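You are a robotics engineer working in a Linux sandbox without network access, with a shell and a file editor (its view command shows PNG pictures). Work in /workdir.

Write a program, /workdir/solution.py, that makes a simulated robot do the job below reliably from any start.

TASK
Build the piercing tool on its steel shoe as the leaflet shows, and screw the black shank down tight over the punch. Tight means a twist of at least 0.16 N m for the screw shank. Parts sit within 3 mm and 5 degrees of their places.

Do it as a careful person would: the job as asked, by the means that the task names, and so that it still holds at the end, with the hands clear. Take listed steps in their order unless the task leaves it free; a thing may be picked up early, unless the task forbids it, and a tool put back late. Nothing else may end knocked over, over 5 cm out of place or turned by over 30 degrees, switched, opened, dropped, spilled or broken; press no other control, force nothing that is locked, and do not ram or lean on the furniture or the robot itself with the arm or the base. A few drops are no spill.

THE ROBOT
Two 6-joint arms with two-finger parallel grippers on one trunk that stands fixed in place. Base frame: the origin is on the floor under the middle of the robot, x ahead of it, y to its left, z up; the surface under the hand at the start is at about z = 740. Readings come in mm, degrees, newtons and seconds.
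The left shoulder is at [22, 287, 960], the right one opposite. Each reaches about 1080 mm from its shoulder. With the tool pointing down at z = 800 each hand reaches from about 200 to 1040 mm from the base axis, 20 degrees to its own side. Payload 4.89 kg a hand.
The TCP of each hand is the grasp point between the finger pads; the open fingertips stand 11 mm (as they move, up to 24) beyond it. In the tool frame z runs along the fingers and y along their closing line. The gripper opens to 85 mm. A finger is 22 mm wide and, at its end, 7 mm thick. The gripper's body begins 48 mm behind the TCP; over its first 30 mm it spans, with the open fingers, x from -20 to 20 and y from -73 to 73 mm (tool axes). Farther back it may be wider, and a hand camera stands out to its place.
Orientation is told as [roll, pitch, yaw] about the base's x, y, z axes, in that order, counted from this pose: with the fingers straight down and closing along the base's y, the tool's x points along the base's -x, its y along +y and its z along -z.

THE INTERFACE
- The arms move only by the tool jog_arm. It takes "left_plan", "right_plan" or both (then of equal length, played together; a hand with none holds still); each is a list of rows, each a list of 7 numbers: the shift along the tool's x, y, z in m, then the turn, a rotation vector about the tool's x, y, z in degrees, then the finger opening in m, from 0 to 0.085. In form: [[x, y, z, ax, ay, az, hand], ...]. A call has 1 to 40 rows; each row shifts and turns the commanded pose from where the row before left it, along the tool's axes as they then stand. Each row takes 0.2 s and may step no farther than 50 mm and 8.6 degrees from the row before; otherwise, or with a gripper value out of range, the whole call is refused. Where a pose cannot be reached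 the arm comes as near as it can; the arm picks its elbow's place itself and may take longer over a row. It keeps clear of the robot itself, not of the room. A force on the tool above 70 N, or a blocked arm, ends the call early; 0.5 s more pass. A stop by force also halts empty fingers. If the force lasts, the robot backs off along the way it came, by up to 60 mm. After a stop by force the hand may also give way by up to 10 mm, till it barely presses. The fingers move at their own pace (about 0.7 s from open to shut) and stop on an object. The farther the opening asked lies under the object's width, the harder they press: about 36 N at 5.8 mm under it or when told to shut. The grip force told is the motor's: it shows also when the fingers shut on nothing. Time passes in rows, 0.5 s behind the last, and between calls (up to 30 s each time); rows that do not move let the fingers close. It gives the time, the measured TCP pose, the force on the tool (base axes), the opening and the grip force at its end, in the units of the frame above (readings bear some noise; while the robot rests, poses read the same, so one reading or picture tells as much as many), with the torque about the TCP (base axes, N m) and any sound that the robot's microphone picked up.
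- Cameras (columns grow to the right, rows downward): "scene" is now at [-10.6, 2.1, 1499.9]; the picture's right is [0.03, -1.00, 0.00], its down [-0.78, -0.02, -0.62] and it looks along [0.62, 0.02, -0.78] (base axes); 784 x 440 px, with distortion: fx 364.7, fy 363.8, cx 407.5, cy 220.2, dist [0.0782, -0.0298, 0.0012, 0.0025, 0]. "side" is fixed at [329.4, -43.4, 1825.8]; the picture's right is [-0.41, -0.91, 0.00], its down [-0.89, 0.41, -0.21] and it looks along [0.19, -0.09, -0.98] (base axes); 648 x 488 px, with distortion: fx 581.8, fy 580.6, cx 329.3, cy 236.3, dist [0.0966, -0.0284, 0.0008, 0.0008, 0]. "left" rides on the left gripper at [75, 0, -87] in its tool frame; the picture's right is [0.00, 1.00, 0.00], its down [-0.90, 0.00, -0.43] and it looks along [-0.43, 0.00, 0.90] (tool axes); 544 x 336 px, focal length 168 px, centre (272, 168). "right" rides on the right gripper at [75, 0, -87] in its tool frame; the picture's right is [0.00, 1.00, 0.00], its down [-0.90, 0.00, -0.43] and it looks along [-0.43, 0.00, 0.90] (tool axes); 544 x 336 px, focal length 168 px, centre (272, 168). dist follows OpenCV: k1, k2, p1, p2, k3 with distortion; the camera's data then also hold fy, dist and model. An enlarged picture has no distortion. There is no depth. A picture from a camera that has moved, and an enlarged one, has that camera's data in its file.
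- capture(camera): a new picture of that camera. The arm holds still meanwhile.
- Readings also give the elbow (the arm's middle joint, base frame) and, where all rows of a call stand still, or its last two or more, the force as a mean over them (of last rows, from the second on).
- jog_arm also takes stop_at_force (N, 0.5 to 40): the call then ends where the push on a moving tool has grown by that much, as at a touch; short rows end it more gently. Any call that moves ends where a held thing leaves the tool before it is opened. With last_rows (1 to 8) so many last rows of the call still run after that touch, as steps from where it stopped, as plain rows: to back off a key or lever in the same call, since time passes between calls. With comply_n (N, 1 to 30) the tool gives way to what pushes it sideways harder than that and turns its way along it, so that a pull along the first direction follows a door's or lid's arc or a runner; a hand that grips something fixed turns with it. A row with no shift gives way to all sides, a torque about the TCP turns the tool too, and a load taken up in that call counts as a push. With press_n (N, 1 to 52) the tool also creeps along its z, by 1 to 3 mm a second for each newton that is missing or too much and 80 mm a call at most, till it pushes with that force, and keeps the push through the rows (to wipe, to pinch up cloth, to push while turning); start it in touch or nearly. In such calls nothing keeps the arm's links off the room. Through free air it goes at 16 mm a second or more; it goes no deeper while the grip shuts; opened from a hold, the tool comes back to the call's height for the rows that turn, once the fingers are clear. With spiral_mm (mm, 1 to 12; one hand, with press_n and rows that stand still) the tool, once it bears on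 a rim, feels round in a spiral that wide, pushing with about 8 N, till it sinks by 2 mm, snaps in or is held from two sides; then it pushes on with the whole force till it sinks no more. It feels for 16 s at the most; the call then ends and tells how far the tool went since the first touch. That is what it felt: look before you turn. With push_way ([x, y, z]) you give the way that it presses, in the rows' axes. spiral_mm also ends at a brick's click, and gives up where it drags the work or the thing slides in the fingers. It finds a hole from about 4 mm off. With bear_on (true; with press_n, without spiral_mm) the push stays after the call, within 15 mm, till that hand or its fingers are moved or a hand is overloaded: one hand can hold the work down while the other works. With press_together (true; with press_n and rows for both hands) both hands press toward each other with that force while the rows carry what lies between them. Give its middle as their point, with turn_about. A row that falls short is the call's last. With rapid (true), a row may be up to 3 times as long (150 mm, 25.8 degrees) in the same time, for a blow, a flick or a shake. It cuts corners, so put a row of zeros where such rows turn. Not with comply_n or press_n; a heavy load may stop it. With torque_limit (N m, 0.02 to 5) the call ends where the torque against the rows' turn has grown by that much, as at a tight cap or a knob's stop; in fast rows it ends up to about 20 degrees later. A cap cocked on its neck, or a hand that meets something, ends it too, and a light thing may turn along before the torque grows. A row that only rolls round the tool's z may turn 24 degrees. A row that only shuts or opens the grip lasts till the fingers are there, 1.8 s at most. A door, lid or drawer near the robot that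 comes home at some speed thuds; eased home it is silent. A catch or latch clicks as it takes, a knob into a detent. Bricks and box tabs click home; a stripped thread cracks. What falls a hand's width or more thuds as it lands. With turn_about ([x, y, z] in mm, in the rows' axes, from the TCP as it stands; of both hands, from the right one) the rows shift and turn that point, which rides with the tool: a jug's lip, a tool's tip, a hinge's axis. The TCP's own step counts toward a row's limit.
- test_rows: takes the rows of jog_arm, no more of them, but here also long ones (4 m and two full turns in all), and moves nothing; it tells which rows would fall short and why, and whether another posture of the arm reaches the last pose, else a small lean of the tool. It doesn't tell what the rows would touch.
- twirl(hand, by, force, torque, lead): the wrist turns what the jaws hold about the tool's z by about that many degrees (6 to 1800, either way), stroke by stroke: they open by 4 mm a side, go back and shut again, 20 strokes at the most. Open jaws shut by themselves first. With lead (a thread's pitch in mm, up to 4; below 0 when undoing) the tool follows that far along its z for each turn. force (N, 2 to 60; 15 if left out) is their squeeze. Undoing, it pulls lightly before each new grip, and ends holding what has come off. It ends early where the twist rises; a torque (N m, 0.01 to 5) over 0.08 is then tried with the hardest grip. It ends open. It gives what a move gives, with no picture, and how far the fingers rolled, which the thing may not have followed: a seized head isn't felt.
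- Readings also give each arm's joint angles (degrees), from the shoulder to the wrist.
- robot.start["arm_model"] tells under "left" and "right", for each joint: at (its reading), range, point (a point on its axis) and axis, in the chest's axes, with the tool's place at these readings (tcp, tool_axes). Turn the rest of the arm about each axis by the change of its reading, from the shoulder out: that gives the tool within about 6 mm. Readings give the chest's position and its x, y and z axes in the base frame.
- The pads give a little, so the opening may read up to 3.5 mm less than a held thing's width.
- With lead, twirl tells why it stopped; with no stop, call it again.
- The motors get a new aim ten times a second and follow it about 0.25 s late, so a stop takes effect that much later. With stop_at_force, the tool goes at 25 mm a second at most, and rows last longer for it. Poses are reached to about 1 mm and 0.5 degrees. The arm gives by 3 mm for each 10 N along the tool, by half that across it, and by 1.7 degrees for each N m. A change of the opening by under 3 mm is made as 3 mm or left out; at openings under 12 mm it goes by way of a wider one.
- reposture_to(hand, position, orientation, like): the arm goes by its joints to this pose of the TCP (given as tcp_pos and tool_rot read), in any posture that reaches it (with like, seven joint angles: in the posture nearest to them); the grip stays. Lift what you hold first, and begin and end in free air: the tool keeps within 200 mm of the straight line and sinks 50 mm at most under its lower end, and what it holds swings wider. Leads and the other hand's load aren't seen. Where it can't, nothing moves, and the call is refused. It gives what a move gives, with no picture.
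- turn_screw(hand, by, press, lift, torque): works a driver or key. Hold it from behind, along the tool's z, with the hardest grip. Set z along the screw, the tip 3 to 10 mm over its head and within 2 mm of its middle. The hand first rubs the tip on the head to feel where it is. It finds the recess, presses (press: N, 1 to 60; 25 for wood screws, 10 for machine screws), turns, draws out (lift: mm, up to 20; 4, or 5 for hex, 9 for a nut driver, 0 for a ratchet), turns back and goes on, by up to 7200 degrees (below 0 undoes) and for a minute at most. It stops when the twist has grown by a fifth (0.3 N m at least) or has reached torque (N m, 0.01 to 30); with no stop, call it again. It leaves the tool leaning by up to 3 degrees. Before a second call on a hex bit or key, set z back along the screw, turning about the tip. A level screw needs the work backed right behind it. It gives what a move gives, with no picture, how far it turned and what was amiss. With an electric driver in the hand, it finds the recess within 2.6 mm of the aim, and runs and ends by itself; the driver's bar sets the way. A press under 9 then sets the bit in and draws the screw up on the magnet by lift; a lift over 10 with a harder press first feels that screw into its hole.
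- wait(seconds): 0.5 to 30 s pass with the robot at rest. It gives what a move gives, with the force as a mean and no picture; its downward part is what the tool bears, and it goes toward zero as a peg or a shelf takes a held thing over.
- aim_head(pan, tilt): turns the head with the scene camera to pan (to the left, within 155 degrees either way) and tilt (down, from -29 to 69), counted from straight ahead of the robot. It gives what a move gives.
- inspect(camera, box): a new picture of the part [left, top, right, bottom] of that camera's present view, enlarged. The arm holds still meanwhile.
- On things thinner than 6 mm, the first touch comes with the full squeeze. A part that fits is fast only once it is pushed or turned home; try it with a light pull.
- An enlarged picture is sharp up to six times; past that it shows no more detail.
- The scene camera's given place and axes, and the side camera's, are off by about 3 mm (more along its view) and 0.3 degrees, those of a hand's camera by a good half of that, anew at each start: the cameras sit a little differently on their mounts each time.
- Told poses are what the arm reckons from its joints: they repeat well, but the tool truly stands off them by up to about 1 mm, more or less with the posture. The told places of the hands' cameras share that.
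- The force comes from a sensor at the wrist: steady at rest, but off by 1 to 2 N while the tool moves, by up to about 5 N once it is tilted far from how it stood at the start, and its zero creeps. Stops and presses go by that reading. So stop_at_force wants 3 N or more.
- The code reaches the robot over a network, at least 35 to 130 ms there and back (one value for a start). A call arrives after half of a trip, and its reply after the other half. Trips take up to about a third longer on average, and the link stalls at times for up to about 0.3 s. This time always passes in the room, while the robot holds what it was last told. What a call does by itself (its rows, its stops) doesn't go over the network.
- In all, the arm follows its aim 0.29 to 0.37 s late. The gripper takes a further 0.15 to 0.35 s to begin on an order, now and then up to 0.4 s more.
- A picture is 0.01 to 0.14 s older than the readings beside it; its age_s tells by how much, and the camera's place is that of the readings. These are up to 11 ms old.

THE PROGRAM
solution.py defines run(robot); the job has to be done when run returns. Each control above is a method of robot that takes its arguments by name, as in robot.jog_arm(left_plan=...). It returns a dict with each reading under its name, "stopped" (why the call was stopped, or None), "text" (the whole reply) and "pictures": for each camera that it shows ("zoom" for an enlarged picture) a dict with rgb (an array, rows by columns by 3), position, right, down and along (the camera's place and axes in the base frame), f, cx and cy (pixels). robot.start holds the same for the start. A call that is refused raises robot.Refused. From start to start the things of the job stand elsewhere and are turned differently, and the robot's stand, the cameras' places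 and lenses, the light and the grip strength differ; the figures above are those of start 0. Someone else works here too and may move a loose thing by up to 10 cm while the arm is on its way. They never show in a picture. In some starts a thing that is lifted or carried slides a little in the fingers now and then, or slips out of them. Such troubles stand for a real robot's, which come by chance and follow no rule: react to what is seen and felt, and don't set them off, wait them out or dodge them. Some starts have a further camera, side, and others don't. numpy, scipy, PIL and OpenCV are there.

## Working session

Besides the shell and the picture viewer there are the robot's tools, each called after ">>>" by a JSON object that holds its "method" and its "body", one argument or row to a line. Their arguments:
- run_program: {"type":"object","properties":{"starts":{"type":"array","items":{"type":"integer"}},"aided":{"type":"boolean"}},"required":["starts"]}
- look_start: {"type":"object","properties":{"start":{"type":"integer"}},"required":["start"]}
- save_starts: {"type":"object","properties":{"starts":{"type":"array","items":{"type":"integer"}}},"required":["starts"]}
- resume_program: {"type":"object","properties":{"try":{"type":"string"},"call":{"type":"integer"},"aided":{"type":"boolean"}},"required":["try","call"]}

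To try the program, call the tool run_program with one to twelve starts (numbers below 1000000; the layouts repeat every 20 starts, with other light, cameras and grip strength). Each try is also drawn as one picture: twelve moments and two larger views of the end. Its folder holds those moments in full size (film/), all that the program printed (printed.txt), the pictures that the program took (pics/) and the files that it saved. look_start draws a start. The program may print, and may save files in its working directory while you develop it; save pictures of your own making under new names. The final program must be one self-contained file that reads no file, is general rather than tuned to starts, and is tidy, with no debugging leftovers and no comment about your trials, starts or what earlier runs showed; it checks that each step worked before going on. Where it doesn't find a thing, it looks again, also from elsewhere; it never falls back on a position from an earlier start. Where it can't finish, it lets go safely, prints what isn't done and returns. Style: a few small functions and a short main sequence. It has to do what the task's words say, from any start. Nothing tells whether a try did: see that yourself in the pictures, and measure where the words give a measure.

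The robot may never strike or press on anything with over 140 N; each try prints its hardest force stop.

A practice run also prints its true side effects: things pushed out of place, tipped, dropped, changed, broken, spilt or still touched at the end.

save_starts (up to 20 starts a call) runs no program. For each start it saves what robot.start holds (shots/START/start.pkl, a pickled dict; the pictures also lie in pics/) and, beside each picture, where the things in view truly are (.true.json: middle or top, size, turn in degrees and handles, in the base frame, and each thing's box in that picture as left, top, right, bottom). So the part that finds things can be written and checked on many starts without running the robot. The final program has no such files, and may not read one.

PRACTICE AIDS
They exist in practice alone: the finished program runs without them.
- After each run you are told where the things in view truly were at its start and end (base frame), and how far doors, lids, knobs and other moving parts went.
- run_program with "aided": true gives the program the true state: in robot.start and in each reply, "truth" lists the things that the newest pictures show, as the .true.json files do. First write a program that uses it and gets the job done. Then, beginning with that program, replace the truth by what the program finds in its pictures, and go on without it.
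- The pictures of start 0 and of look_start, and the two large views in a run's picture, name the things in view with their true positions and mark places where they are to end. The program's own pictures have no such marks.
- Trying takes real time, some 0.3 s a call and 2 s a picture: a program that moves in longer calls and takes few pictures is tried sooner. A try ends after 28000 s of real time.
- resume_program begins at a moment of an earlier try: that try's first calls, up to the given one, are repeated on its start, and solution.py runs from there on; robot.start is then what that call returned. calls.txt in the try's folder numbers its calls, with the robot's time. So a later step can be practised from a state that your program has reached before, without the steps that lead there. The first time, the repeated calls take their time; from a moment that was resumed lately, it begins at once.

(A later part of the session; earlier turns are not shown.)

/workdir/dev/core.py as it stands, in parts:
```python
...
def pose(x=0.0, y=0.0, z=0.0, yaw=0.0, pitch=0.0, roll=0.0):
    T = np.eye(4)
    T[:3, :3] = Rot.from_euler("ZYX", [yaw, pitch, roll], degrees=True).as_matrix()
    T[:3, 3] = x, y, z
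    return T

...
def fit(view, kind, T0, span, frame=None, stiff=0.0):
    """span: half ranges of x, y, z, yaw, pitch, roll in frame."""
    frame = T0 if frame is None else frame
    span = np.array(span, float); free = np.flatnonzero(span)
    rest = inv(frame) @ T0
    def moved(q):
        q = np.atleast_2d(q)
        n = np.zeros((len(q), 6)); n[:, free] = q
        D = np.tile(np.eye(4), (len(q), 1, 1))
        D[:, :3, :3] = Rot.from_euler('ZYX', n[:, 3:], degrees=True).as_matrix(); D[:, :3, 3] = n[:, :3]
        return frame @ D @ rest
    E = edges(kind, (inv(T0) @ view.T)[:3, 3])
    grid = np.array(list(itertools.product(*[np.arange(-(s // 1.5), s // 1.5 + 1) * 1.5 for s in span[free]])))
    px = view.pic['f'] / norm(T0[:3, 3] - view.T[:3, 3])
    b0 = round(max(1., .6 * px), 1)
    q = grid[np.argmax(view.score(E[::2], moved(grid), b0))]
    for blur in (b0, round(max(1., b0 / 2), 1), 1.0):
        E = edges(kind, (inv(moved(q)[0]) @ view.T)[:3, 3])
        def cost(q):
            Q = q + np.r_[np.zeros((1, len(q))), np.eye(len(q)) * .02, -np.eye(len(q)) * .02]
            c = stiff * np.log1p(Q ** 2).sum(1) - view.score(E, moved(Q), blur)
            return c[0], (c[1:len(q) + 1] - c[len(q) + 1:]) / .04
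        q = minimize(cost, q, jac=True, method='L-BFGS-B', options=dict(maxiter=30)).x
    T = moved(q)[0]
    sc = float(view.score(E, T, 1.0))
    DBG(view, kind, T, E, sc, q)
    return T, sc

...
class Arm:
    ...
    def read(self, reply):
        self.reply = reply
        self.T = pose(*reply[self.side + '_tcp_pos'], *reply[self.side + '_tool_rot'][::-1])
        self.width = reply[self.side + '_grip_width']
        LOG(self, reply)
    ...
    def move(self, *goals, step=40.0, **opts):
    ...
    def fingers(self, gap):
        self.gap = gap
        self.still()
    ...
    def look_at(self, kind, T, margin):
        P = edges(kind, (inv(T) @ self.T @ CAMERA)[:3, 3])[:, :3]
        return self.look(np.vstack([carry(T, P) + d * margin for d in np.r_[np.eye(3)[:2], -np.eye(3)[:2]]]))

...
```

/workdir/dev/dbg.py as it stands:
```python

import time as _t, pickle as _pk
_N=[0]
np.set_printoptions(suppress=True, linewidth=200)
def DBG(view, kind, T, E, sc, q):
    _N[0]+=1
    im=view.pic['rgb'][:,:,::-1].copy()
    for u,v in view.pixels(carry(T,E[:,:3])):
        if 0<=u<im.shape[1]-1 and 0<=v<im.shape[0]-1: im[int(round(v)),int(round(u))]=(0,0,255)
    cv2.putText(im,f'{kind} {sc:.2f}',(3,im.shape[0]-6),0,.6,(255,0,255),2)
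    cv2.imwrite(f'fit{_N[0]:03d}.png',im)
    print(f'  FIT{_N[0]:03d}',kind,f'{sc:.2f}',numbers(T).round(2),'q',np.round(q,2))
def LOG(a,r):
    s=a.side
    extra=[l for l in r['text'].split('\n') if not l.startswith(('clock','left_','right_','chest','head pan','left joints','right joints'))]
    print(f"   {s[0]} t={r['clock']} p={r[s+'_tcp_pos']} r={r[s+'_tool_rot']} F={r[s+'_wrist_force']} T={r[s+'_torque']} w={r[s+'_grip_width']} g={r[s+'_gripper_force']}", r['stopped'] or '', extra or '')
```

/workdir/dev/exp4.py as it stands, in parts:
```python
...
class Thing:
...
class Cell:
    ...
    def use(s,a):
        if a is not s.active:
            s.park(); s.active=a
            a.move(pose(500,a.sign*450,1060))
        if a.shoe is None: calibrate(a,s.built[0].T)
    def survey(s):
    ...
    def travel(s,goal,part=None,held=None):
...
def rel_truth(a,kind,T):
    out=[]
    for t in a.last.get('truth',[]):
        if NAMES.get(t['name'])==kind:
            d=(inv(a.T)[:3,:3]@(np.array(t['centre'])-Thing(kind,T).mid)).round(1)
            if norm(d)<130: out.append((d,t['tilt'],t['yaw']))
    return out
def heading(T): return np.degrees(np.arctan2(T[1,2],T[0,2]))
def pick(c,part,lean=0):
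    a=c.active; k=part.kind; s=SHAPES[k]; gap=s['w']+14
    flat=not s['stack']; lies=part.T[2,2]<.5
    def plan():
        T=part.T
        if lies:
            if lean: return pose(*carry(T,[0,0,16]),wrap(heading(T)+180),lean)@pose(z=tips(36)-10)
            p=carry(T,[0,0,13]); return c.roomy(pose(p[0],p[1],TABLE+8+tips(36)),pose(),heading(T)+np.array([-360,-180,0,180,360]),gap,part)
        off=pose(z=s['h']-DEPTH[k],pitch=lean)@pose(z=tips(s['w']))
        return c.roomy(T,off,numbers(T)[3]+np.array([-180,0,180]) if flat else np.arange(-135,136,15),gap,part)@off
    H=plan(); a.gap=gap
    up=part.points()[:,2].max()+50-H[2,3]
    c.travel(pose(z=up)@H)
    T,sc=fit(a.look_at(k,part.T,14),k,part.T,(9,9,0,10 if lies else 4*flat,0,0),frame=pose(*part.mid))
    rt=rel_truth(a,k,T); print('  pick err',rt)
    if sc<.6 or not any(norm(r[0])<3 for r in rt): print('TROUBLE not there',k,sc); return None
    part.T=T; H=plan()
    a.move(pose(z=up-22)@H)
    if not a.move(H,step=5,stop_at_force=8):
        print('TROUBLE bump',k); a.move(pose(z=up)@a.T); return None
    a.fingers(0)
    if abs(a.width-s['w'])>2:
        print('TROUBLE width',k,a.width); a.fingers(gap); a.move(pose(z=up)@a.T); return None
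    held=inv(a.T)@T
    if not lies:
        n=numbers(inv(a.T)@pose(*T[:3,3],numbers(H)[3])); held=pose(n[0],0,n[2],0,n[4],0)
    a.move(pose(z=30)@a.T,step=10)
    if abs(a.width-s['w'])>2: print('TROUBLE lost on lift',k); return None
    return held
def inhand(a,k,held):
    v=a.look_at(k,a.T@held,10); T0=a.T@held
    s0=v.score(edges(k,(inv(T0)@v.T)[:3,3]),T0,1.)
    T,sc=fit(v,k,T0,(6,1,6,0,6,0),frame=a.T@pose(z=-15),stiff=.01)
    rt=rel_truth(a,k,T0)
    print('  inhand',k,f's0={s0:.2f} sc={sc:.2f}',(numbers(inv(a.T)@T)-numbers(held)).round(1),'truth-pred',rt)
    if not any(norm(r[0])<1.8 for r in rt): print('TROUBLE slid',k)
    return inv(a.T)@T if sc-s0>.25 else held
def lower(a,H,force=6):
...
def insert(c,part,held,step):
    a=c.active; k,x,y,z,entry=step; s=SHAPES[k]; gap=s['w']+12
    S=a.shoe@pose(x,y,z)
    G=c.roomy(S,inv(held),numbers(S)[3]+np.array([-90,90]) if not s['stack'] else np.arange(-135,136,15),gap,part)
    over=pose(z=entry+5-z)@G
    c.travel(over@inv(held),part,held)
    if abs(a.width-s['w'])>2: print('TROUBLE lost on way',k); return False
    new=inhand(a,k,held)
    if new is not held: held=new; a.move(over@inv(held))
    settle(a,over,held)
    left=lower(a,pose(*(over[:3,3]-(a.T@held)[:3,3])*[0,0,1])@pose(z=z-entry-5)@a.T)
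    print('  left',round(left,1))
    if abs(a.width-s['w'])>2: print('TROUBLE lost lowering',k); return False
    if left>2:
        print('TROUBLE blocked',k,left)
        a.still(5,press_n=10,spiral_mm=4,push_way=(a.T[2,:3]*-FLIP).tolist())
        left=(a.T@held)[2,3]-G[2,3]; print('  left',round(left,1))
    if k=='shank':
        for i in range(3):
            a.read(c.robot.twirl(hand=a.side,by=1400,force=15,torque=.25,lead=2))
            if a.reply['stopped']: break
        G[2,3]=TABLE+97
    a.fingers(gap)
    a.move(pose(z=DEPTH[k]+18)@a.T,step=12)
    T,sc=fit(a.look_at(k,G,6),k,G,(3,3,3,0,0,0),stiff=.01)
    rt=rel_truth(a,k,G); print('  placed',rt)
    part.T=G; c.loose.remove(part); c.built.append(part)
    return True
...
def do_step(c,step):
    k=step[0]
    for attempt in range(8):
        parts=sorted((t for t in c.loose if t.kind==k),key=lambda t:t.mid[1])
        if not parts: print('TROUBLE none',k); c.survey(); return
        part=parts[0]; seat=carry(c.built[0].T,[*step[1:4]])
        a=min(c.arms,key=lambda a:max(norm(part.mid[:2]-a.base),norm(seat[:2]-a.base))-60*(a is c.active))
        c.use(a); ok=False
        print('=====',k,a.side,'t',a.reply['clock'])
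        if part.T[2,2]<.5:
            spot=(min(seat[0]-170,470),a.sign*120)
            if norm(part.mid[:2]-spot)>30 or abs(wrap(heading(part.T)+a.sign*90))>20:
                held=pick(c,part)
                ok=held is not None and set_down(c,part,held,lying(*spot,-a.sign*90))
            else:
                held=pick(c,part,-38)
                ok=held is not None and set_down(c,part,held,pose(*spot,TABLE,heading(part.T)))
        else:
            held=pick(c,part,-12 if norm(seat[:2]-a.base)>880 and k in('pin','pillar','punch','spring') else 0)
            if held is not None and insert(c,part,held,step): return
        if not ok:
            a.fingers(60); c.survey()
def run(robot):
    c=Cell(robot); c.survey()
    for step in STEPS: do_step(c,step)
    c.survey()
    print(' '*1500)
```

View /tmp/m.png

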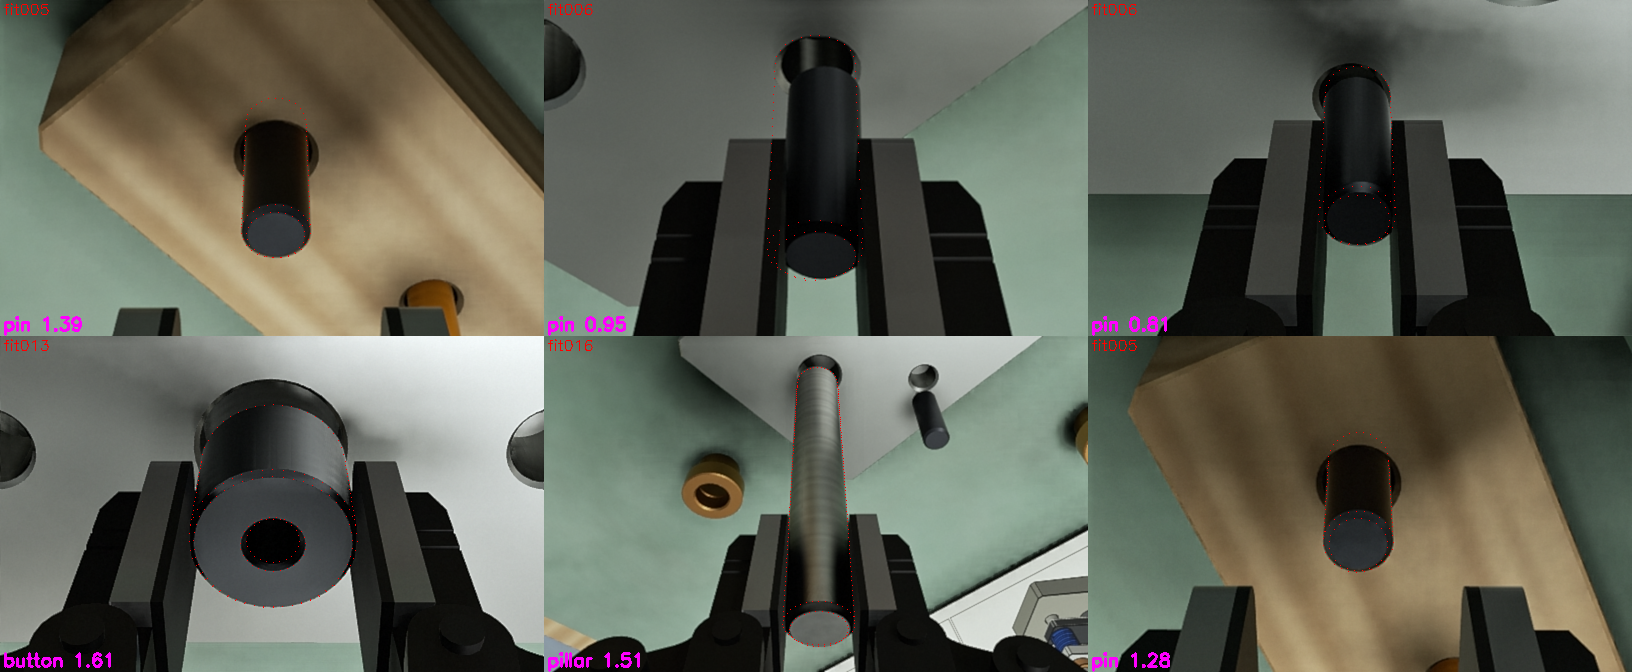

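```bash
cd /workdir && df -h . | tail -1 && du -sh runs/009_start5 && python3 - <<'E'
s=open('dev/exp4.py').read()
s=s.replace("d=(inv(a.T)[:3,:3]@(np.array(t['centre'])-Thing(kind,T).mid)).round(1)","d=(inv(a.T)[:3,:3]@(np.array(t['centre'])-Thing(kind,T).mid-[0,0,4*(kind=='plate')])).round(1)")
s=s.replace("def heading(T)","""_K=[0]
def save(tag,a,v,k,T,**kw):
    _K[0]+=1; p=dict(v.pic); p['rgb']=cv2.imencode('.png',p['rgb'])[1]
    _pk.dump(dict(tag=tag,pic=p,H=a.T,fix=a.fix,kind=k,T=T,truth=a.last.get('truth'),side=a.side,width=a.width,**kw),open(f'look{_K[0]:03d}_{tag}_{k}.pkl','wb'))
def heading(T)""")
s=s.replace("""    T,sc=fit(a.look_at(k,part.T,14),k,part.T,(9""","""    v=a.look_at(k,part.T,14); save('pick',a,v,k,part.T)
    T,sc=fit(v,k,part.T,(9""")
s=s.replace("""    v=a.look_at(k,a.T@held,10); T0=a.T@held
""","""    v=a.look_at(k,a.T@held,12); T0=a.T@held; save('hand',a,v,k,T0)
""")
s=s.replace("""    if not any(norm(r[0])<1.8 for r in rt): print('TROUBLE slid',k)
    return inv(a.T)@T if sc-s0>.25 else held""","""    slid=not any(norm(r[0])<2.2 and (k=='shank' or r[1]<3) for r in rt)
    if slid: print('TROUBLE slid',k)
    return inv(a.T)@T if slid else held""")
s=s.replace("""    c.travel(over@inv(held),part,held)
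    if abs(a.width-s['w'])>2: print('TROUBLE lost on way',k); return False
    new=inhand(a,k,held)
    if new is not held: held=new; a.move(over@inv(held))
""","""    c.travel(pose(z=20)@over@inv(held),part,held)
    if abs(a.width-s['w'])>2: print('TROUBLE lost on way',k); return False
    held=inhand(a,k,held); a.move(over@inv(held),step=10)
""")
s=s.replace("""    T,sc=fit(a.look_at(k,G,6),k,G""","""    v=a.look_at(k,G,8); save('placed',a,v,k,G)
    T,sc=fit(v,k,G""")
s=s.replace("""    c=Cell(robot); c.survey()
""","""    c=Cell(robot); c.survey()
    for a in c.arms[::-1]: c.use(a)
""")
s=s.replace("a.fingers(60); c.survey()","a.move(pose(z=20)@a.T); a.fingers(60); c.survey()")
s=s.replace("for attempt in range(8)","for attempt in range(6)")
open('dev/exp4.py','w').write(s)
s=open('dev/core.py').read()
s=s.replace("method='L-BFGS-B', options=dict(maxiter=30))","method='L-BFGS-B', bounds=np.c_[-span, span][free] * 1.3, options=dict(maxiter=30))")
open('dev/core.py','w').write(s)
E
cat dev/core.py dev/dbg.py dev/exp4.py > solution.py
```

```text
/dev/vda        252G  1.9G   80G   3% /
108M	runs/009_start5
```

>>> {"method": "run_program", "body": {
  "starts": [1,2,6,7,14,15],
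  "aided": true
}}

```text
start 1: the program ran to its end; ended at 562 s after 256 calls; force stops 0; side effects: none; picture: runs/010_start1/film.png
truly, at the start (base frame, mm): die button middle [622.0, 172.0, 752.0], turned -162.0 degrees; stop pin middle [714.0, 18.0, 775.0], turned -84.0 degrees; stripper plate middle [358.0, 90.0, 746.0], turned -162.0 degrees; guide pillar middle [700.0, 143.0, 802.0], turned -84.0 degrees; die spring middle [530.0, 193.0, 756.0], turned 67.0 degrees; guide bush middle [691.0, -250.0, 751.0], turned 119.0 degrees; guide pillar middle [705.0, 102.0, 802.0], turned -84.0 degrees; die spring middle [560.0, 118.0, 756.0], turned 161.0 degrees; guide bush middle [383.0, -270.0, 751.0], turned -59.0 degrees; punch plate middle [426.0, -112.0, 751.0], turned 125.0 degrees; piercing punch middle [710.0, 60.0, 783.0], turned -84.0 degrees; screw shank middle [690.0, -144.0, 757.0], turned 155.0 degrees; die shoe middle [585.0, -125.0, 753.0], turned -90.0 degrees; pillar block middle [707.0, 81.0, 755.0], turned -84.0 degrees; leaflet middle [896.0, -199.0, 873.0], turned -91.0 degrees; core pin middle [515.0, 589.0, 779.0], turned -90.0 degrees
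truly, at the end (base frame, mm): die button middle [585.0, -125.0, 767.0], turned -163.0 degrees; stop pin middle [616.0, -151.0, 766.0], turned -159.0 degrees; stripper plate middle [585.0, -125.0, 785.0], turned -89.0 degrees; guide pillar middle [585.0, -70.0, 802.0], turned -84.0 degrees; die spring middle [586.0, -70.0, 807.0], turned 68.0 degrees; guide bush middle [585.0, -70.0, 835.0], turned 120.0 degrees; guide pillar middle [586.0, -180.0, 802.0], turned -39.0 degrees; die spring middle [585.0, -180.0, 807.0], turned 161.0 degrees; guide bush middle [586.0, -180.0, 836.0], turned -60.0 degrees; punch plate middle [586.0, -125.0, 834.0], turned -90.0 degrees; screw shank middle [586.0, -125.0, 861.0], turned -81.0 degrees; flanged casing middle [415.0, 780.0, 757.0], turned -90.0 degrees; leaflet middle [714.0, 780.0, 873.0], turned -90.0 degrees; new punch middle [635.0, -971.0, 790.0], turned -90.0 degrees; scrap tray middle [530.0, -995.0, 754.0], turned -90.0 degrees; clamp ring middle [415.0, 655.0, 748.0], turned -70.0 degrees
manded pose now lies on the row's line, as far along as the tool got"]
  left -0.3
   r t=528.6 p=[586.4, -125.7, 870.6] r=[-0.8, 0.1, -129.8] F=[-0.4, -0.8, -0.6] T=[0.1, -0.05, 0.0] w=54.3 g=0.1  ['fingers rolled: 1030.0', 'strokes: 7']
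   r t=552.9 p=[586.0, -125.4, 871.0] r=[0.5, -0.3, 59.2] F=[-0.4, -0.8, -0.8] T=[0.1, -0.06, -0.01] w=54.3 g=0.0 the twist at the wrist rose to the torque asked for ['fingers rolled: 42.0', 'strokes: 2', 'stopped: the twist at the wrist rose to the torque asked for']
   r t=554.3 p=[586.0, -125.4, 871.0] r=[0.5, -0.3, 59.2] F=[-0.2, -0.7, -0.7] T=[0.09, -0.02, -0.01] w=47.9 g=0.1  
   r t=556.2 p=[585.6, -125.3, 928.7] r=[0.5, -0.2, 59.2] F=[-0.8, -0.3, -0.9] T=[0.03, -0.11, -0.02] w=48.4 g=0.1  
  FIT050 shank 1.21 [ 585.47 -125.96  838.39    0.      0.      0.  ] q [ 0.27 -0.98  1.39]
  placed [(array([ 0.4, -0.7,  0. ]), 0, -81.0)]
   r t=561.9 p=[449.5, -849.6, 1078.4] r=[0.2, 0.2, -30.1] F=[-0.2, -0.9, -0.2] T=[0.12, -0.02, 0.0] w=48.4 g=0.1

start 2: the program ran to its end; ended at 611 s after 251 calls; force stops 0; side effects: none; picture: runs/010_start2/film.png
truly, at the start (base frame, mm): die button middle [706.0, -178.0, 752.0], turned 15.0 degrees; stop pin middle [644.0, 183.0, 775.0], turned -102.0 degrees; stripper plate middle [453.0, 131.0, 746.0], turned 55.0 degrees; guide pillar middle [671.0, 306.0, 802.0], turned -102.0 degrees; die spring middle [498.0, 300.0, 756.0], turned 23.0 degrees; guide bush middle [455.0, -147.0, 751.0], turned -154.0 degrees; guide pillar middle [662.0, 265.0, 802.0], turned -102.0 degrees; die spring middle [556.0, 102.0, 756.0], turned 141.0 degrees; guide bush middle [575.0, -166.0, 751.0], turned 21.0 degrees; punch plate middle [680.0, -341.0, 751.0], turned -174.0 degrees; piercing punch middle [653.0, 224.0, 783.0], turned -102.0 degrees; screw shank middle [556.0, -239.0, 757.0], turned -173.0 degrees; leaflet middle [878.0, -39.0, 873.0], turned -92.0 degrees; barrel nut middle [625.0, -485.0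, 768.0], turned -90.0 degrees; pillar block middle [658.0, 244.0, 755.0], turned -102.0 degrees; die shoe middle [585.0, -25.0, 753.0], turned -90.0 degrees
truly, at the end (base frame, mm): die button middle [584.0, -24.0, 767.0], turned 17.0 degrees; stripper plate middle [585.0, -25.0, 785.0], turned 89.0 degrees; guide pillar middle [586.0, 30.0, 802.0], turned -103.0 degrees; die spring middle [586.0, 30.0, 807.0], turned 22.0 degrees; guide bush middle [587.0, 30.0, 836.0], turned -156.0 degrees; guide pillar middle [583.0, -80.0, 802.0], turned -145.0 degrees; die spring middle [583.0, -80.0, 807.0], turned -161.0 degrees; guide bush middle [581.0, -80.0, 836.0], turned -54.0 degrees; punch plate middle [584.0, -25.0, 834.0], turned -93.0 degrees; piercing punch middle [585.0, -25.0, 820.0], turned -103.0 degrees; screw shank middle [584.0, -25.0, 861.0], turned -103.0 degrees; flanged casing middle [415.0, 880.0, 757.0], turned -90.0 degrees; core pin middle [515.0, 689.0, 779.0], turned -90.0 degrees; scrap tray middle [530.0, -895.0, 754.0], turned -90.0 degrees; clamp ring middle [415.0, 755.0, 748.0], turned -70.0 degrees; new punch middle [635.0, -871.0, 790.0], turned -90.0 degrees
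ked; the commanded pose now lies on the row's line, as far along as the tool got"]
  left 0.1
   r t=551.7 p=[585.3, -25.4, 869.5] r=[-0.3, -0.2, -130.2] F=[-0.6, -0.6, 0.9] T=[0.1, -0.08, -0.02] w=54.5 g=0.1  ['fingers rolled: 1030.0', 'strokes: 7']
   r t=601.2 p=[584.9, -25.3, 869.8] r=[-0.2, 0.2, -21.8] F=[-0.5, 0.2, 1.1] T=[-0.03, -0.08, -0.01] w=54.5 g=0.1 the twist at the wrist rose to the torque asked for ['fingers rolled: 223.0', 'strokes: 5', 'stopped: the twist at the wrist rose to the torque asked for']
   r t=602.3 p=[584.8, -25.3, 869.8] r=[-0.2, 0.2, -21.8] F=[-0.7, 0.2, 1.2] T=[-0.02, -0.1, -0.01] w=48.5 g=0.1  
   r t=604.1 p=[585.0, -25.2, 927.3] r=[-0.2, 0.2, -21.8] F=[-0.7, 0.8, 0.6] T=[-0.11, -0.1, -0.02] w=48.5 g=0.0  
  FIT049 shank 1.47 [583.47 -25.07 838.86   0.     0.     0.  ] q [-1.41 -0.19  1.86]
  placed [(array([-0.8, -0.4, -0. ]), 0, -103.0)]
   r t=610.1 p=[448.6, -850.2, 1079.9] r=[0.2, 0.0, -30.0] F=[0.0, 0.0, 1.2] T=[0.0, 0.0, -0.01] w=48.5 g=0.0

start 6: the program ran to its end; ended at 468 s after 258 calls; force stops 0; side effects: none; picture: runs/010_start6/film.png
truly, at the start (base frame, mm): die button middle [773.0, 193.0, 752.0], turned -128.0 degrees; stop pin middle [713.0, 266.0, 775.0], turned -108.0 degrees; stripper plate middle [448.0, 243.0, 746.0], turned 77.0 degrees; guide pillar middle [753.0, 386.0, 802.0], turned -108.0 degrees; die spring middle [780.0, 67.0, 756.0], turned 108.0 degrees; guide bush middle [509.0, -57.0, 751.0], turned 5.0 degrees; guide pillar middle [740.0, 346.0, 802.0], turned -108.0 degrees; die spring middle [596.0, 211.0, 756.0], turned -134.0 degrees; guide bush middle [776.0, -43.0, 751.0], turned 125.0 degrees; punch plate middle [642.0, -227.0, 751.0], turned -50.0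 degrees; piercing punch middle [727.0, 306.0, 783.0], turned -108.0 degrees; screw shank middle [684.0, -97.0, 757.0], turned -154.0 degrees; die shoe middle [685.0, 75.0, 753.0], turned -90.0 degrees; pillar block middle [733.0, 326.0, 755.0], turned -108.0 degrees; stripper spring middle [635.0, -395.0, 752.0], turned -90.0 degrees; barrel nut middle [725.0, -385.0, 768.0], turned -90.0 degrees
truly, at the end (base frame, mm): die button middle [685.0, 75.0, 767.0], turned -128.0 degrees; stripper plate middle [685.0, 75.0, 785.0], turned -90.0 degrees; guide pillar middle [685.0, 130.0, 801.0], turned -108.0 degrees; die spring middle [685.0, 19.0, 807.0], turned -161.0 degrees; guide bush middle [685.0, 20.0, 835.0], turned 5.0 degrees; guide pillar middle [685.0, 20.0, 801.0], turned -139.0 degrees; die spring middle [685.0, 131.0, 807.0], turned -134.0 degrees; guide bush middle [685.0, 130.0, 835.0], turned 125.0 degrees; punch plate middle [685.0, 75.0, 834.0], turned -90.0 degrees; piercing punch middle [685.0, 75.0, 820.0], turned -108.0 degrees; screw shank middle [728.0, -85.0, 757.0], turned -117.0 degrees; clamp ring middle [515.0, 855.0, 748.0], turned -70.0 degrees; core pin middle [615.0, 789.0, 779.0], turned -90.0 degrees; flanged casing middle [515.0, 980.0, 757.0], turned -90.0 degrees; pin block middle [615.0, 810.0, 753.0], turned -90.0 degrees; scrap tray middle [630.0, -795.0, 754.0], turned -90.0 degrees
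, 0.2, 60.1] F=[-0.2, 0.5, -0.8] T=[-0.07, 0.0, 0.03] w=60.5 g=0.0  
   r t=450.1 p=[450.1, -850.7, 1076.6] r=[0.0, 0.2, -30.1] F=[-0.4, 0.2, -0.4] T=[-0.02, -0.02, 0.02] w=60.5 g=0.1  
   r t=453.8 p=[499.7, -449.9, 1061.3] r=[0.1, 0.0, 0.0] F=[-0.3, 0.2, -0.3] T=[-0.02, -0.02, 0.03] w=60.5 g=0.1  
===== shank right t 453.8
  yaw 60 clear 1.8 dist 756
   r t=458.2 p=[733.2, -75.0, 829.4] r=[-0.1, -0.1, 59.8] F=[-0.5, 0.2, -0.3] T=[-0.01, -0.05, 0.04] w=50.3 g=0.2  
  FIT047 shank 0.18 [738.18 -65.8  762.03  68.76  77.9  180.  ] q [ 1.68 -2.67  8.76]
  pick err [(array([1.5, 2.8, 0. ]), 102, -117.0)]
TROUBLE not there shank 0.17625573541372547
   r t=459.8 p=[733.1, -75.3, 849.6] r=[-0.1, -0.2, 59.8] F=[-0.7, 0.0, -0.4] T=[0.0, -0.07, 0.03] w=50.3 g=0.0  
   r t=461.1 p=[733.0, -75.3, 849.7] r=[-0.1, -0.2, 59.8] F=[-0.7, 0.0, -0.5] T=[0.02, -0.08, 0.03] w=60.5 g=0.0  
   r t=467.1 p=[453.5, -851.7, 1081.6] r=[-0.2, 0.0, -29.7] F=[-0.4, -0.2, -0.1] T=[0.05, -0.03, 0.03] w=60.5 g=0.0

start 7: the program ran to its end; ended at 586 s after 322 calls; force stops 0; side effects: none; picture: runs/010_start7/film.png
truly, at the start (base frame, mm): die button middle [717.0, 301.0, 752.0], turned 138.0 degrees; stop pin middle [787.0, 104.0, 775.0], turned -94.0 degrees; stripper plate middle [678.0, 132.0, 746.0], turned 82.0 degrees; guide pillar middle [796.0, 230.0, 802.0], turned -94.0 degrees; die spring middle [595.0, 131.0, 756.0], turned -86.0 degrees; guide bush middle [539.0, -2.0, 751.0], turned -40.0 degrees; guide pillar middle [793.0, 188.0, 802.0], turned -94.0 degrees; die spring middle [768.0, -35.0, 756.0], turned -169.0 degrees; guide bush middle [533.0, -140.0, 751.0], turned -41.0 degrees; punch plate middle [670.0, -349.0, 751.0], turned -20.0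 degrees; piercing punch middle [790.0, 146.0, 783.0], turned -94.0 degrees; screw shank middle [772.0, -143.0, 757.0], turned -100.0 degrees; die shoe middle [635.0, -75.0, 753.0], turned -90.0 degrees; pillar block middle [792.0, 167.0, 755.0], turned -94.0 degrees; stripper spring middle [585.0, -545.0, 752.0], turned -90.0 degrees; barrel nut middle [675.0, -535.0, 768.0], turned -90.0 degrees
truly, at the end (base frame, mm): die button middle [722.0, 120.0, 754.0], turned -97.0 degrees; stop pin middle [731.0, 35.0, 745.0], turned -171.0 degrees; stripper plate middle [678.0, 132.0, 746.0], turned 82.0 degrees; guide pillar middle [635.0, -20.0, 802.0], turned -94.0 degrees; die spring middle [635.0, -20.0, 781.0], turned -86.0 degrees; guide bush middle [635.0, -21.0, 810.0], turned -37.0 degrees; guide pillar middle [635.0, -131.0, 802.0], turned -141.0 degrees; die spring middle [635.0, -130.0, 781.0], turned -166.0 degrees; guide bush middle [636.0, -131.0, 810.0], turned -40.0 degrees; punch plate middle [636.0, -76.0, 808.0], turned -90.0 degrees; piercing punch middle [636.0, -76.0, 794.0], turned -110.0 degrees; screw shank middle [636.0, -76.0, 841.0], turned 128.0 degrees; flanged casing middle [465.0, 830.0, 757.0], turned -90.0 degrees; clamp ring middle [465.0, 705.0, 748.0], turned -70.0 degrees; scrap tray middle [580.0, -945.0, 754.0], turned -90.0 degrees; core pin middle [565.0, 639.0, 779.0], turned -90.0 degrees
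2.4
   r t=575.1 p=[636.3, -75.5, 868.0] r=[-0.2, 0.1, 50.1] F=[0.5, 0.6, 1.7] T=[-0.01, 0.12, 0.0] w=24.4 g=29.9 the grip shut on nothing ['fingers rolled: 130.0', 'strokes: 2', 'stopped: the grip shut on nothing']
   r t=576.5 p=[636.4, -75.5, 868.0] r=[-0.2, 0.1, 50.1] F=[1.3, 0.1, 1.3] T=[-0.01, 0.2, -0.01] w=48.0 g=0.0  
   r t=578.4 p=[636.1, -75.6, 926.5] r=[-0.2, 0.0, 50.1] F=[0.7, 0.8, 0.4] T=[-0.13, 0.1, -0.02] w=48.0 g=0.0  
  FIT047 shank 0.47 [636.4  -75.92 833.1    0.     0.     0.  ] q [ 0.57 -0.73 -3.9 ]
  placed [(array([ -0.5,  -0.6, -20. ]), 0, 128.0)]
   r t=584.6 p=[450.4, -850.4, 1080.6] r=[0.0, 0.2, -30.0] F=[0.9, 0.0, 0.4] T=[0.0, 0.14, -0.01] w=48.0 g=0.1  
TROUBLE tipped {'name': 'die button', 'centre': [722.0, 120.0, 754.0], 'size': [27.0, 27.0, 24.0], 'yaw': -97.0, 'tilt': 90, 'foot_top_z': [739.0, 769.0]}
TROUBLE tipped {'name': 'stop pin', 'centre': [731.0, 35.0, 745.0], 'size': [10.0, 10.0, 30.0], 'yaw': -171.0, 'tilt': 90, 'foot_top_z': [738.0, 752.0]}

start 14: the program ran to its end; ended at 533 s after 287 calls; force stops 0; side effects: none; picture: runs/010_start14/film.png
truly, at the start (base frame, mm): die button middle [626.0, 237.0, 752.0], turned -60.0 degrees; stop pin middle [653.0, 30.0, 775.0], turned -106.0 degrees; stripper plate middle [494.0, 147.0, 746.0], turned 128.0 degrees; guide pillar middle [687.0, 152.0, 802.0], turned -106.0 degrees; die spring middle [715.0, 311.0, 756.0], turned 168.0 degrees; guide bush middle [785.0, 24.0, 751.0], turned -50.0 degrees; guide pillar middle [676.0, 111.0, 802.0], turned -106.0 degrees; die spring middle [553.0, -75.0, 756.0], turned 2.0 degrees; guide bush middle [491.0, -426.0, 751.0], turned 149.0 degrees; punch plate middle [647.0, -344.0, 751.0], turned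 57.0 degrees; piercing punch middle [664.0, 71.0, 783.0], turned -106.0 degrees; screw shank middle [770.0, -383.0, 757.0], turned 143.0 degrees; die shoe middle [635.0, -125.0, 753.0], turned -90.0 degrees; pillar block middle [670.0, 91.0, 755.0], turned -106.0 degrees; leaflet middle [942.0, -83.0, 873.0], turned -89.0 degrees; core pin middle [565.0, 589.0, 779.0], turned -90.0 degrees
truly, at the end (base frame, mm): die button middle [635.0, -125.0, 767.0], turned -60.0 degrees; stop pin middle [666.0, -151.0, 766.0], turned -167.0 degrees; stripper plate middle [636.0, -125.0, 785.0], turned -90.0 degrees; guide pillar middle [635.0, -70.0, 801.0], turned -98.0 degrees; die spring middle [635.0, -70.0, 807.0], turned 169.0 degrees; guide bush middle [635.0, -69.0, 835.0], turned -79.0 degrees; guide pillar middle [635.0, -180.0, 801.0], turned -136.0 degrees; die spring middle [635.0, -180.0, 807.0], turned 0.0 degrees; guide bush middle [635.0, -180.0, 835.0], turned 145.0 degrees; punch plate middle [635.0, -125.0, 834.0], turned 90.0 degrees; piercing punch middle [635.0, -125.0, 820.0], turned -106.0 degrees; screw shank middle [734.0, -355.0, 757.0], turned 147.0 degrees; flanged casing middle [465.0, 780.0, 757.0], turned -90.0 degrees; scrap tray middle [580.0, -995.0, 754.0], turned -90.0 degrees; clamp ring middle [465.0, 655.0, 748.0], turned -70.0 degrees; new punch middle [685.0, -971.0, 790.0], turned -90.0 degrees
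4, -0.7] T=[0.17, -0.11, -0.04] w=59.5 g=0.0  
   r t=516.4 p=[449.0, -848.5, 1082.7] r=[-0.3, -0.2, -30.0] F=[-0.8, -0.1, -0.7] T=[-0.01, -0.1, -0.04] w=59.5 g=0.1  
   r t=520.0 p=[501.0, -449.4, 1060.3] r=[0.1, 0.2, -0.1] F=[-1.0, -0.9, -1.1] T=[0.12, -0.15, -0.02] w=59.5 g=0.1  
===== shank right t 520.0
  yaw -30 clear 87.4 dist 686
   r t=524.5 p=[744.0, -361.9, 829.2] r=[-0.1, 0.0, -30.1] F=[-1.1, -0.6, -0.1] T=[0.07, -0.16, -0.02] w=49.7 g=0.0  
  FIT048 shank 0.41 [ 749.73 -372.75  762.03  -43.     77.9   180.  ] q [ -1.43  -1.74 -13.  ]
  pick err [(array([0.4, 2.2, 0. ]), 102, 147.0)]
TROUBLE not there shank 0.4068762522591756
   r t=526.1 p=[743.8, -361.7, 849.6] r=[0.0, -0.1, -30.1] F=[-0.9, -1.1, -0.8] T=[0.14, -0.12, -0.02] w=49.7 g=0.0  
   r t=527.5 p=[743.8, -361.7, 849.6] r=[0.0, -0.1, -30.1] F=[-1.0, -1.0, -0.7] T=[0.13, -0.13, 0.0] w=59.5 g=0.0  
   r t=532.6 p=[449.9, -849.5, 1079.4] r=[0.3, -0.1, -30.1] F=[-1.1, -0.7, -1.0] T=[0.08, -0.13, -0.01] w=59.5 g=0.0

start 15: the program ran to its end; ended at 551 s after 231 calls; force stops 0; side effects: none; picture: runs/010_start15/film.png
truly, at the start (base frame, mm): die button middle [407.0, 258.0, 752.0], turned -42.0 degrees; stop pin middle [741.0, 157.0, 775.0], turned -87.0 degrees; stripper plate middle [571.0, 255.0, 746.0], turned 123.0 degrees; guide pillar middle [735.0, 283.0, 802.0], turned -87.0 degrees; die spring middle [660.0, 366.0, 756.0], turned -164.0 degrees; guide bush middle [497.0, -173.0, 751.0], turned -177.0 degrees; guide pillar middle [737.0, 241.0, 802.0], turned -87.0 degrees; die spring middle [482.0, 3.0, 756.0], turned 108.0 degrees; guide bush middle [609.0, -238.0, 751.0], turned -53.0 degrees; punch plate middle [679.0, -71.0, 751.0], turned -90.0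 degrees; piercing punch middle [739.0, 199.0, 783.0], turned -87.0 degrees; screw shank middle [673.0, -289.0, 757.0], turned 71.0 degrees; die shoe middle [585.0, 25.0, 753.0], turned -90.0 degrees; core pin middle [515.0, 739.0, 779.0], turned -90.0 degrees; leaflet middle [891.0, 53.0, 873.0], turned -92.0 degrees; pin block middle [515.0, 760.0, 753.0], turned -90.0 degrees
truly, at the end (base frame, mm): die button middle [585.0, 25.0, 767.0], turned -42.0 degrees; stop pin middle [616.0, -1.0, 766.0], turned -162.0 degrees; stripper plate middle [585.0, 25.0, 785.0], turned 91.0 degrees; guide pillar middle [585.0, 80.0, 802.0], turned -90.0 degrees; die spring middle [585.0, 80.0, 807.0], turned -163.0 degrees; guide bush middle [585.0, 79.0, 835.0], turned -177.0 degrees; guide pillar middle [586.0, -30.0, 802.0], turned -42.0 degrees; die spring middle [585.0, -31.0, 807.0], turned 108.0 degrees; guide bush middle [586.0, -31.0, 835.0], turned -53.0 degrees; punch plate middle [585.0, 24.0, 834.0], turned 90.0 degrees; piercing punch middle [585.0, 24.0, 820.0], turned -88.0 degrees; screw shank middle [585.0, 24.0, 861.0], turned -101.0 degrees; core pin middle [515.0, 739.0, 779.0], turned -90.0 degrees; clamp ring middle [415.0, 805.0, 748.0], turned -70.0 degrees; flanged casing middle [415.0, 930.0, 757.0], turned -90.0 degrees; scrap tray middle [530.0, -845.0, 754.0], turned -90.0 degrees
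s much as was asked; the commanded pose now lies on the row's line, as far along as the tool got"]
  left -0.4
   r t=515.9 p=[585.0, 25.1, 870.3] r=[-0.1, 0.0, -119.4] F=[0.3, 0.0, 0.3] T=[0.02, 0.02, 0.01] w=54.1 g=0.1  ['fingers rolled: 1020.0', 'strokes: 7']
   r t=541.0 p=[584.9, 25.4, 870.0] r=[-0.2, 0.1, 59.1] F=[0.2, 0.1, 0.6] T=[-0.02, 0.02, 0.0] w=54.5 g=0.1 the twist at the wrist rose to the torque asked for ['fingers rolled: 38.0', 'strokes: 2', 'stopped: the twist at the wrist rose to the torque asked for']
   r t=542.3 p=[584.9, 25.4, 870.0] r=[-0.2, 0.1, 59.1] F=[0.5, 0.4, 0.8] T=[-0.05, 0.08, 0.0] w=48.1 g=0.1  
   r t=544.2 p=[584.8, 25.0, 927.8] r=[-0.2, 0.1, 59.1] F=[0.1, 0.1, 0.0] T=[0.0, 0.01, -0.02] w=48.3 g=0.1  
  FIT048 shank 1.20 [585.03  24.57 838.19   0.     0.     0.  ] q [ 0.1  -0.75  1.19]
  placed [(array([-1.1, -0.7, -0. ]), 0, -101.0)]
   r t=550.5 p=[447.0, -849.6, 1080.5] r=[0.0, -0.1, -30.3] F=[-0.1, 0.0, 0.5] T=[0.01, -0.01, -0.01] w=48.3 g=0.0
```

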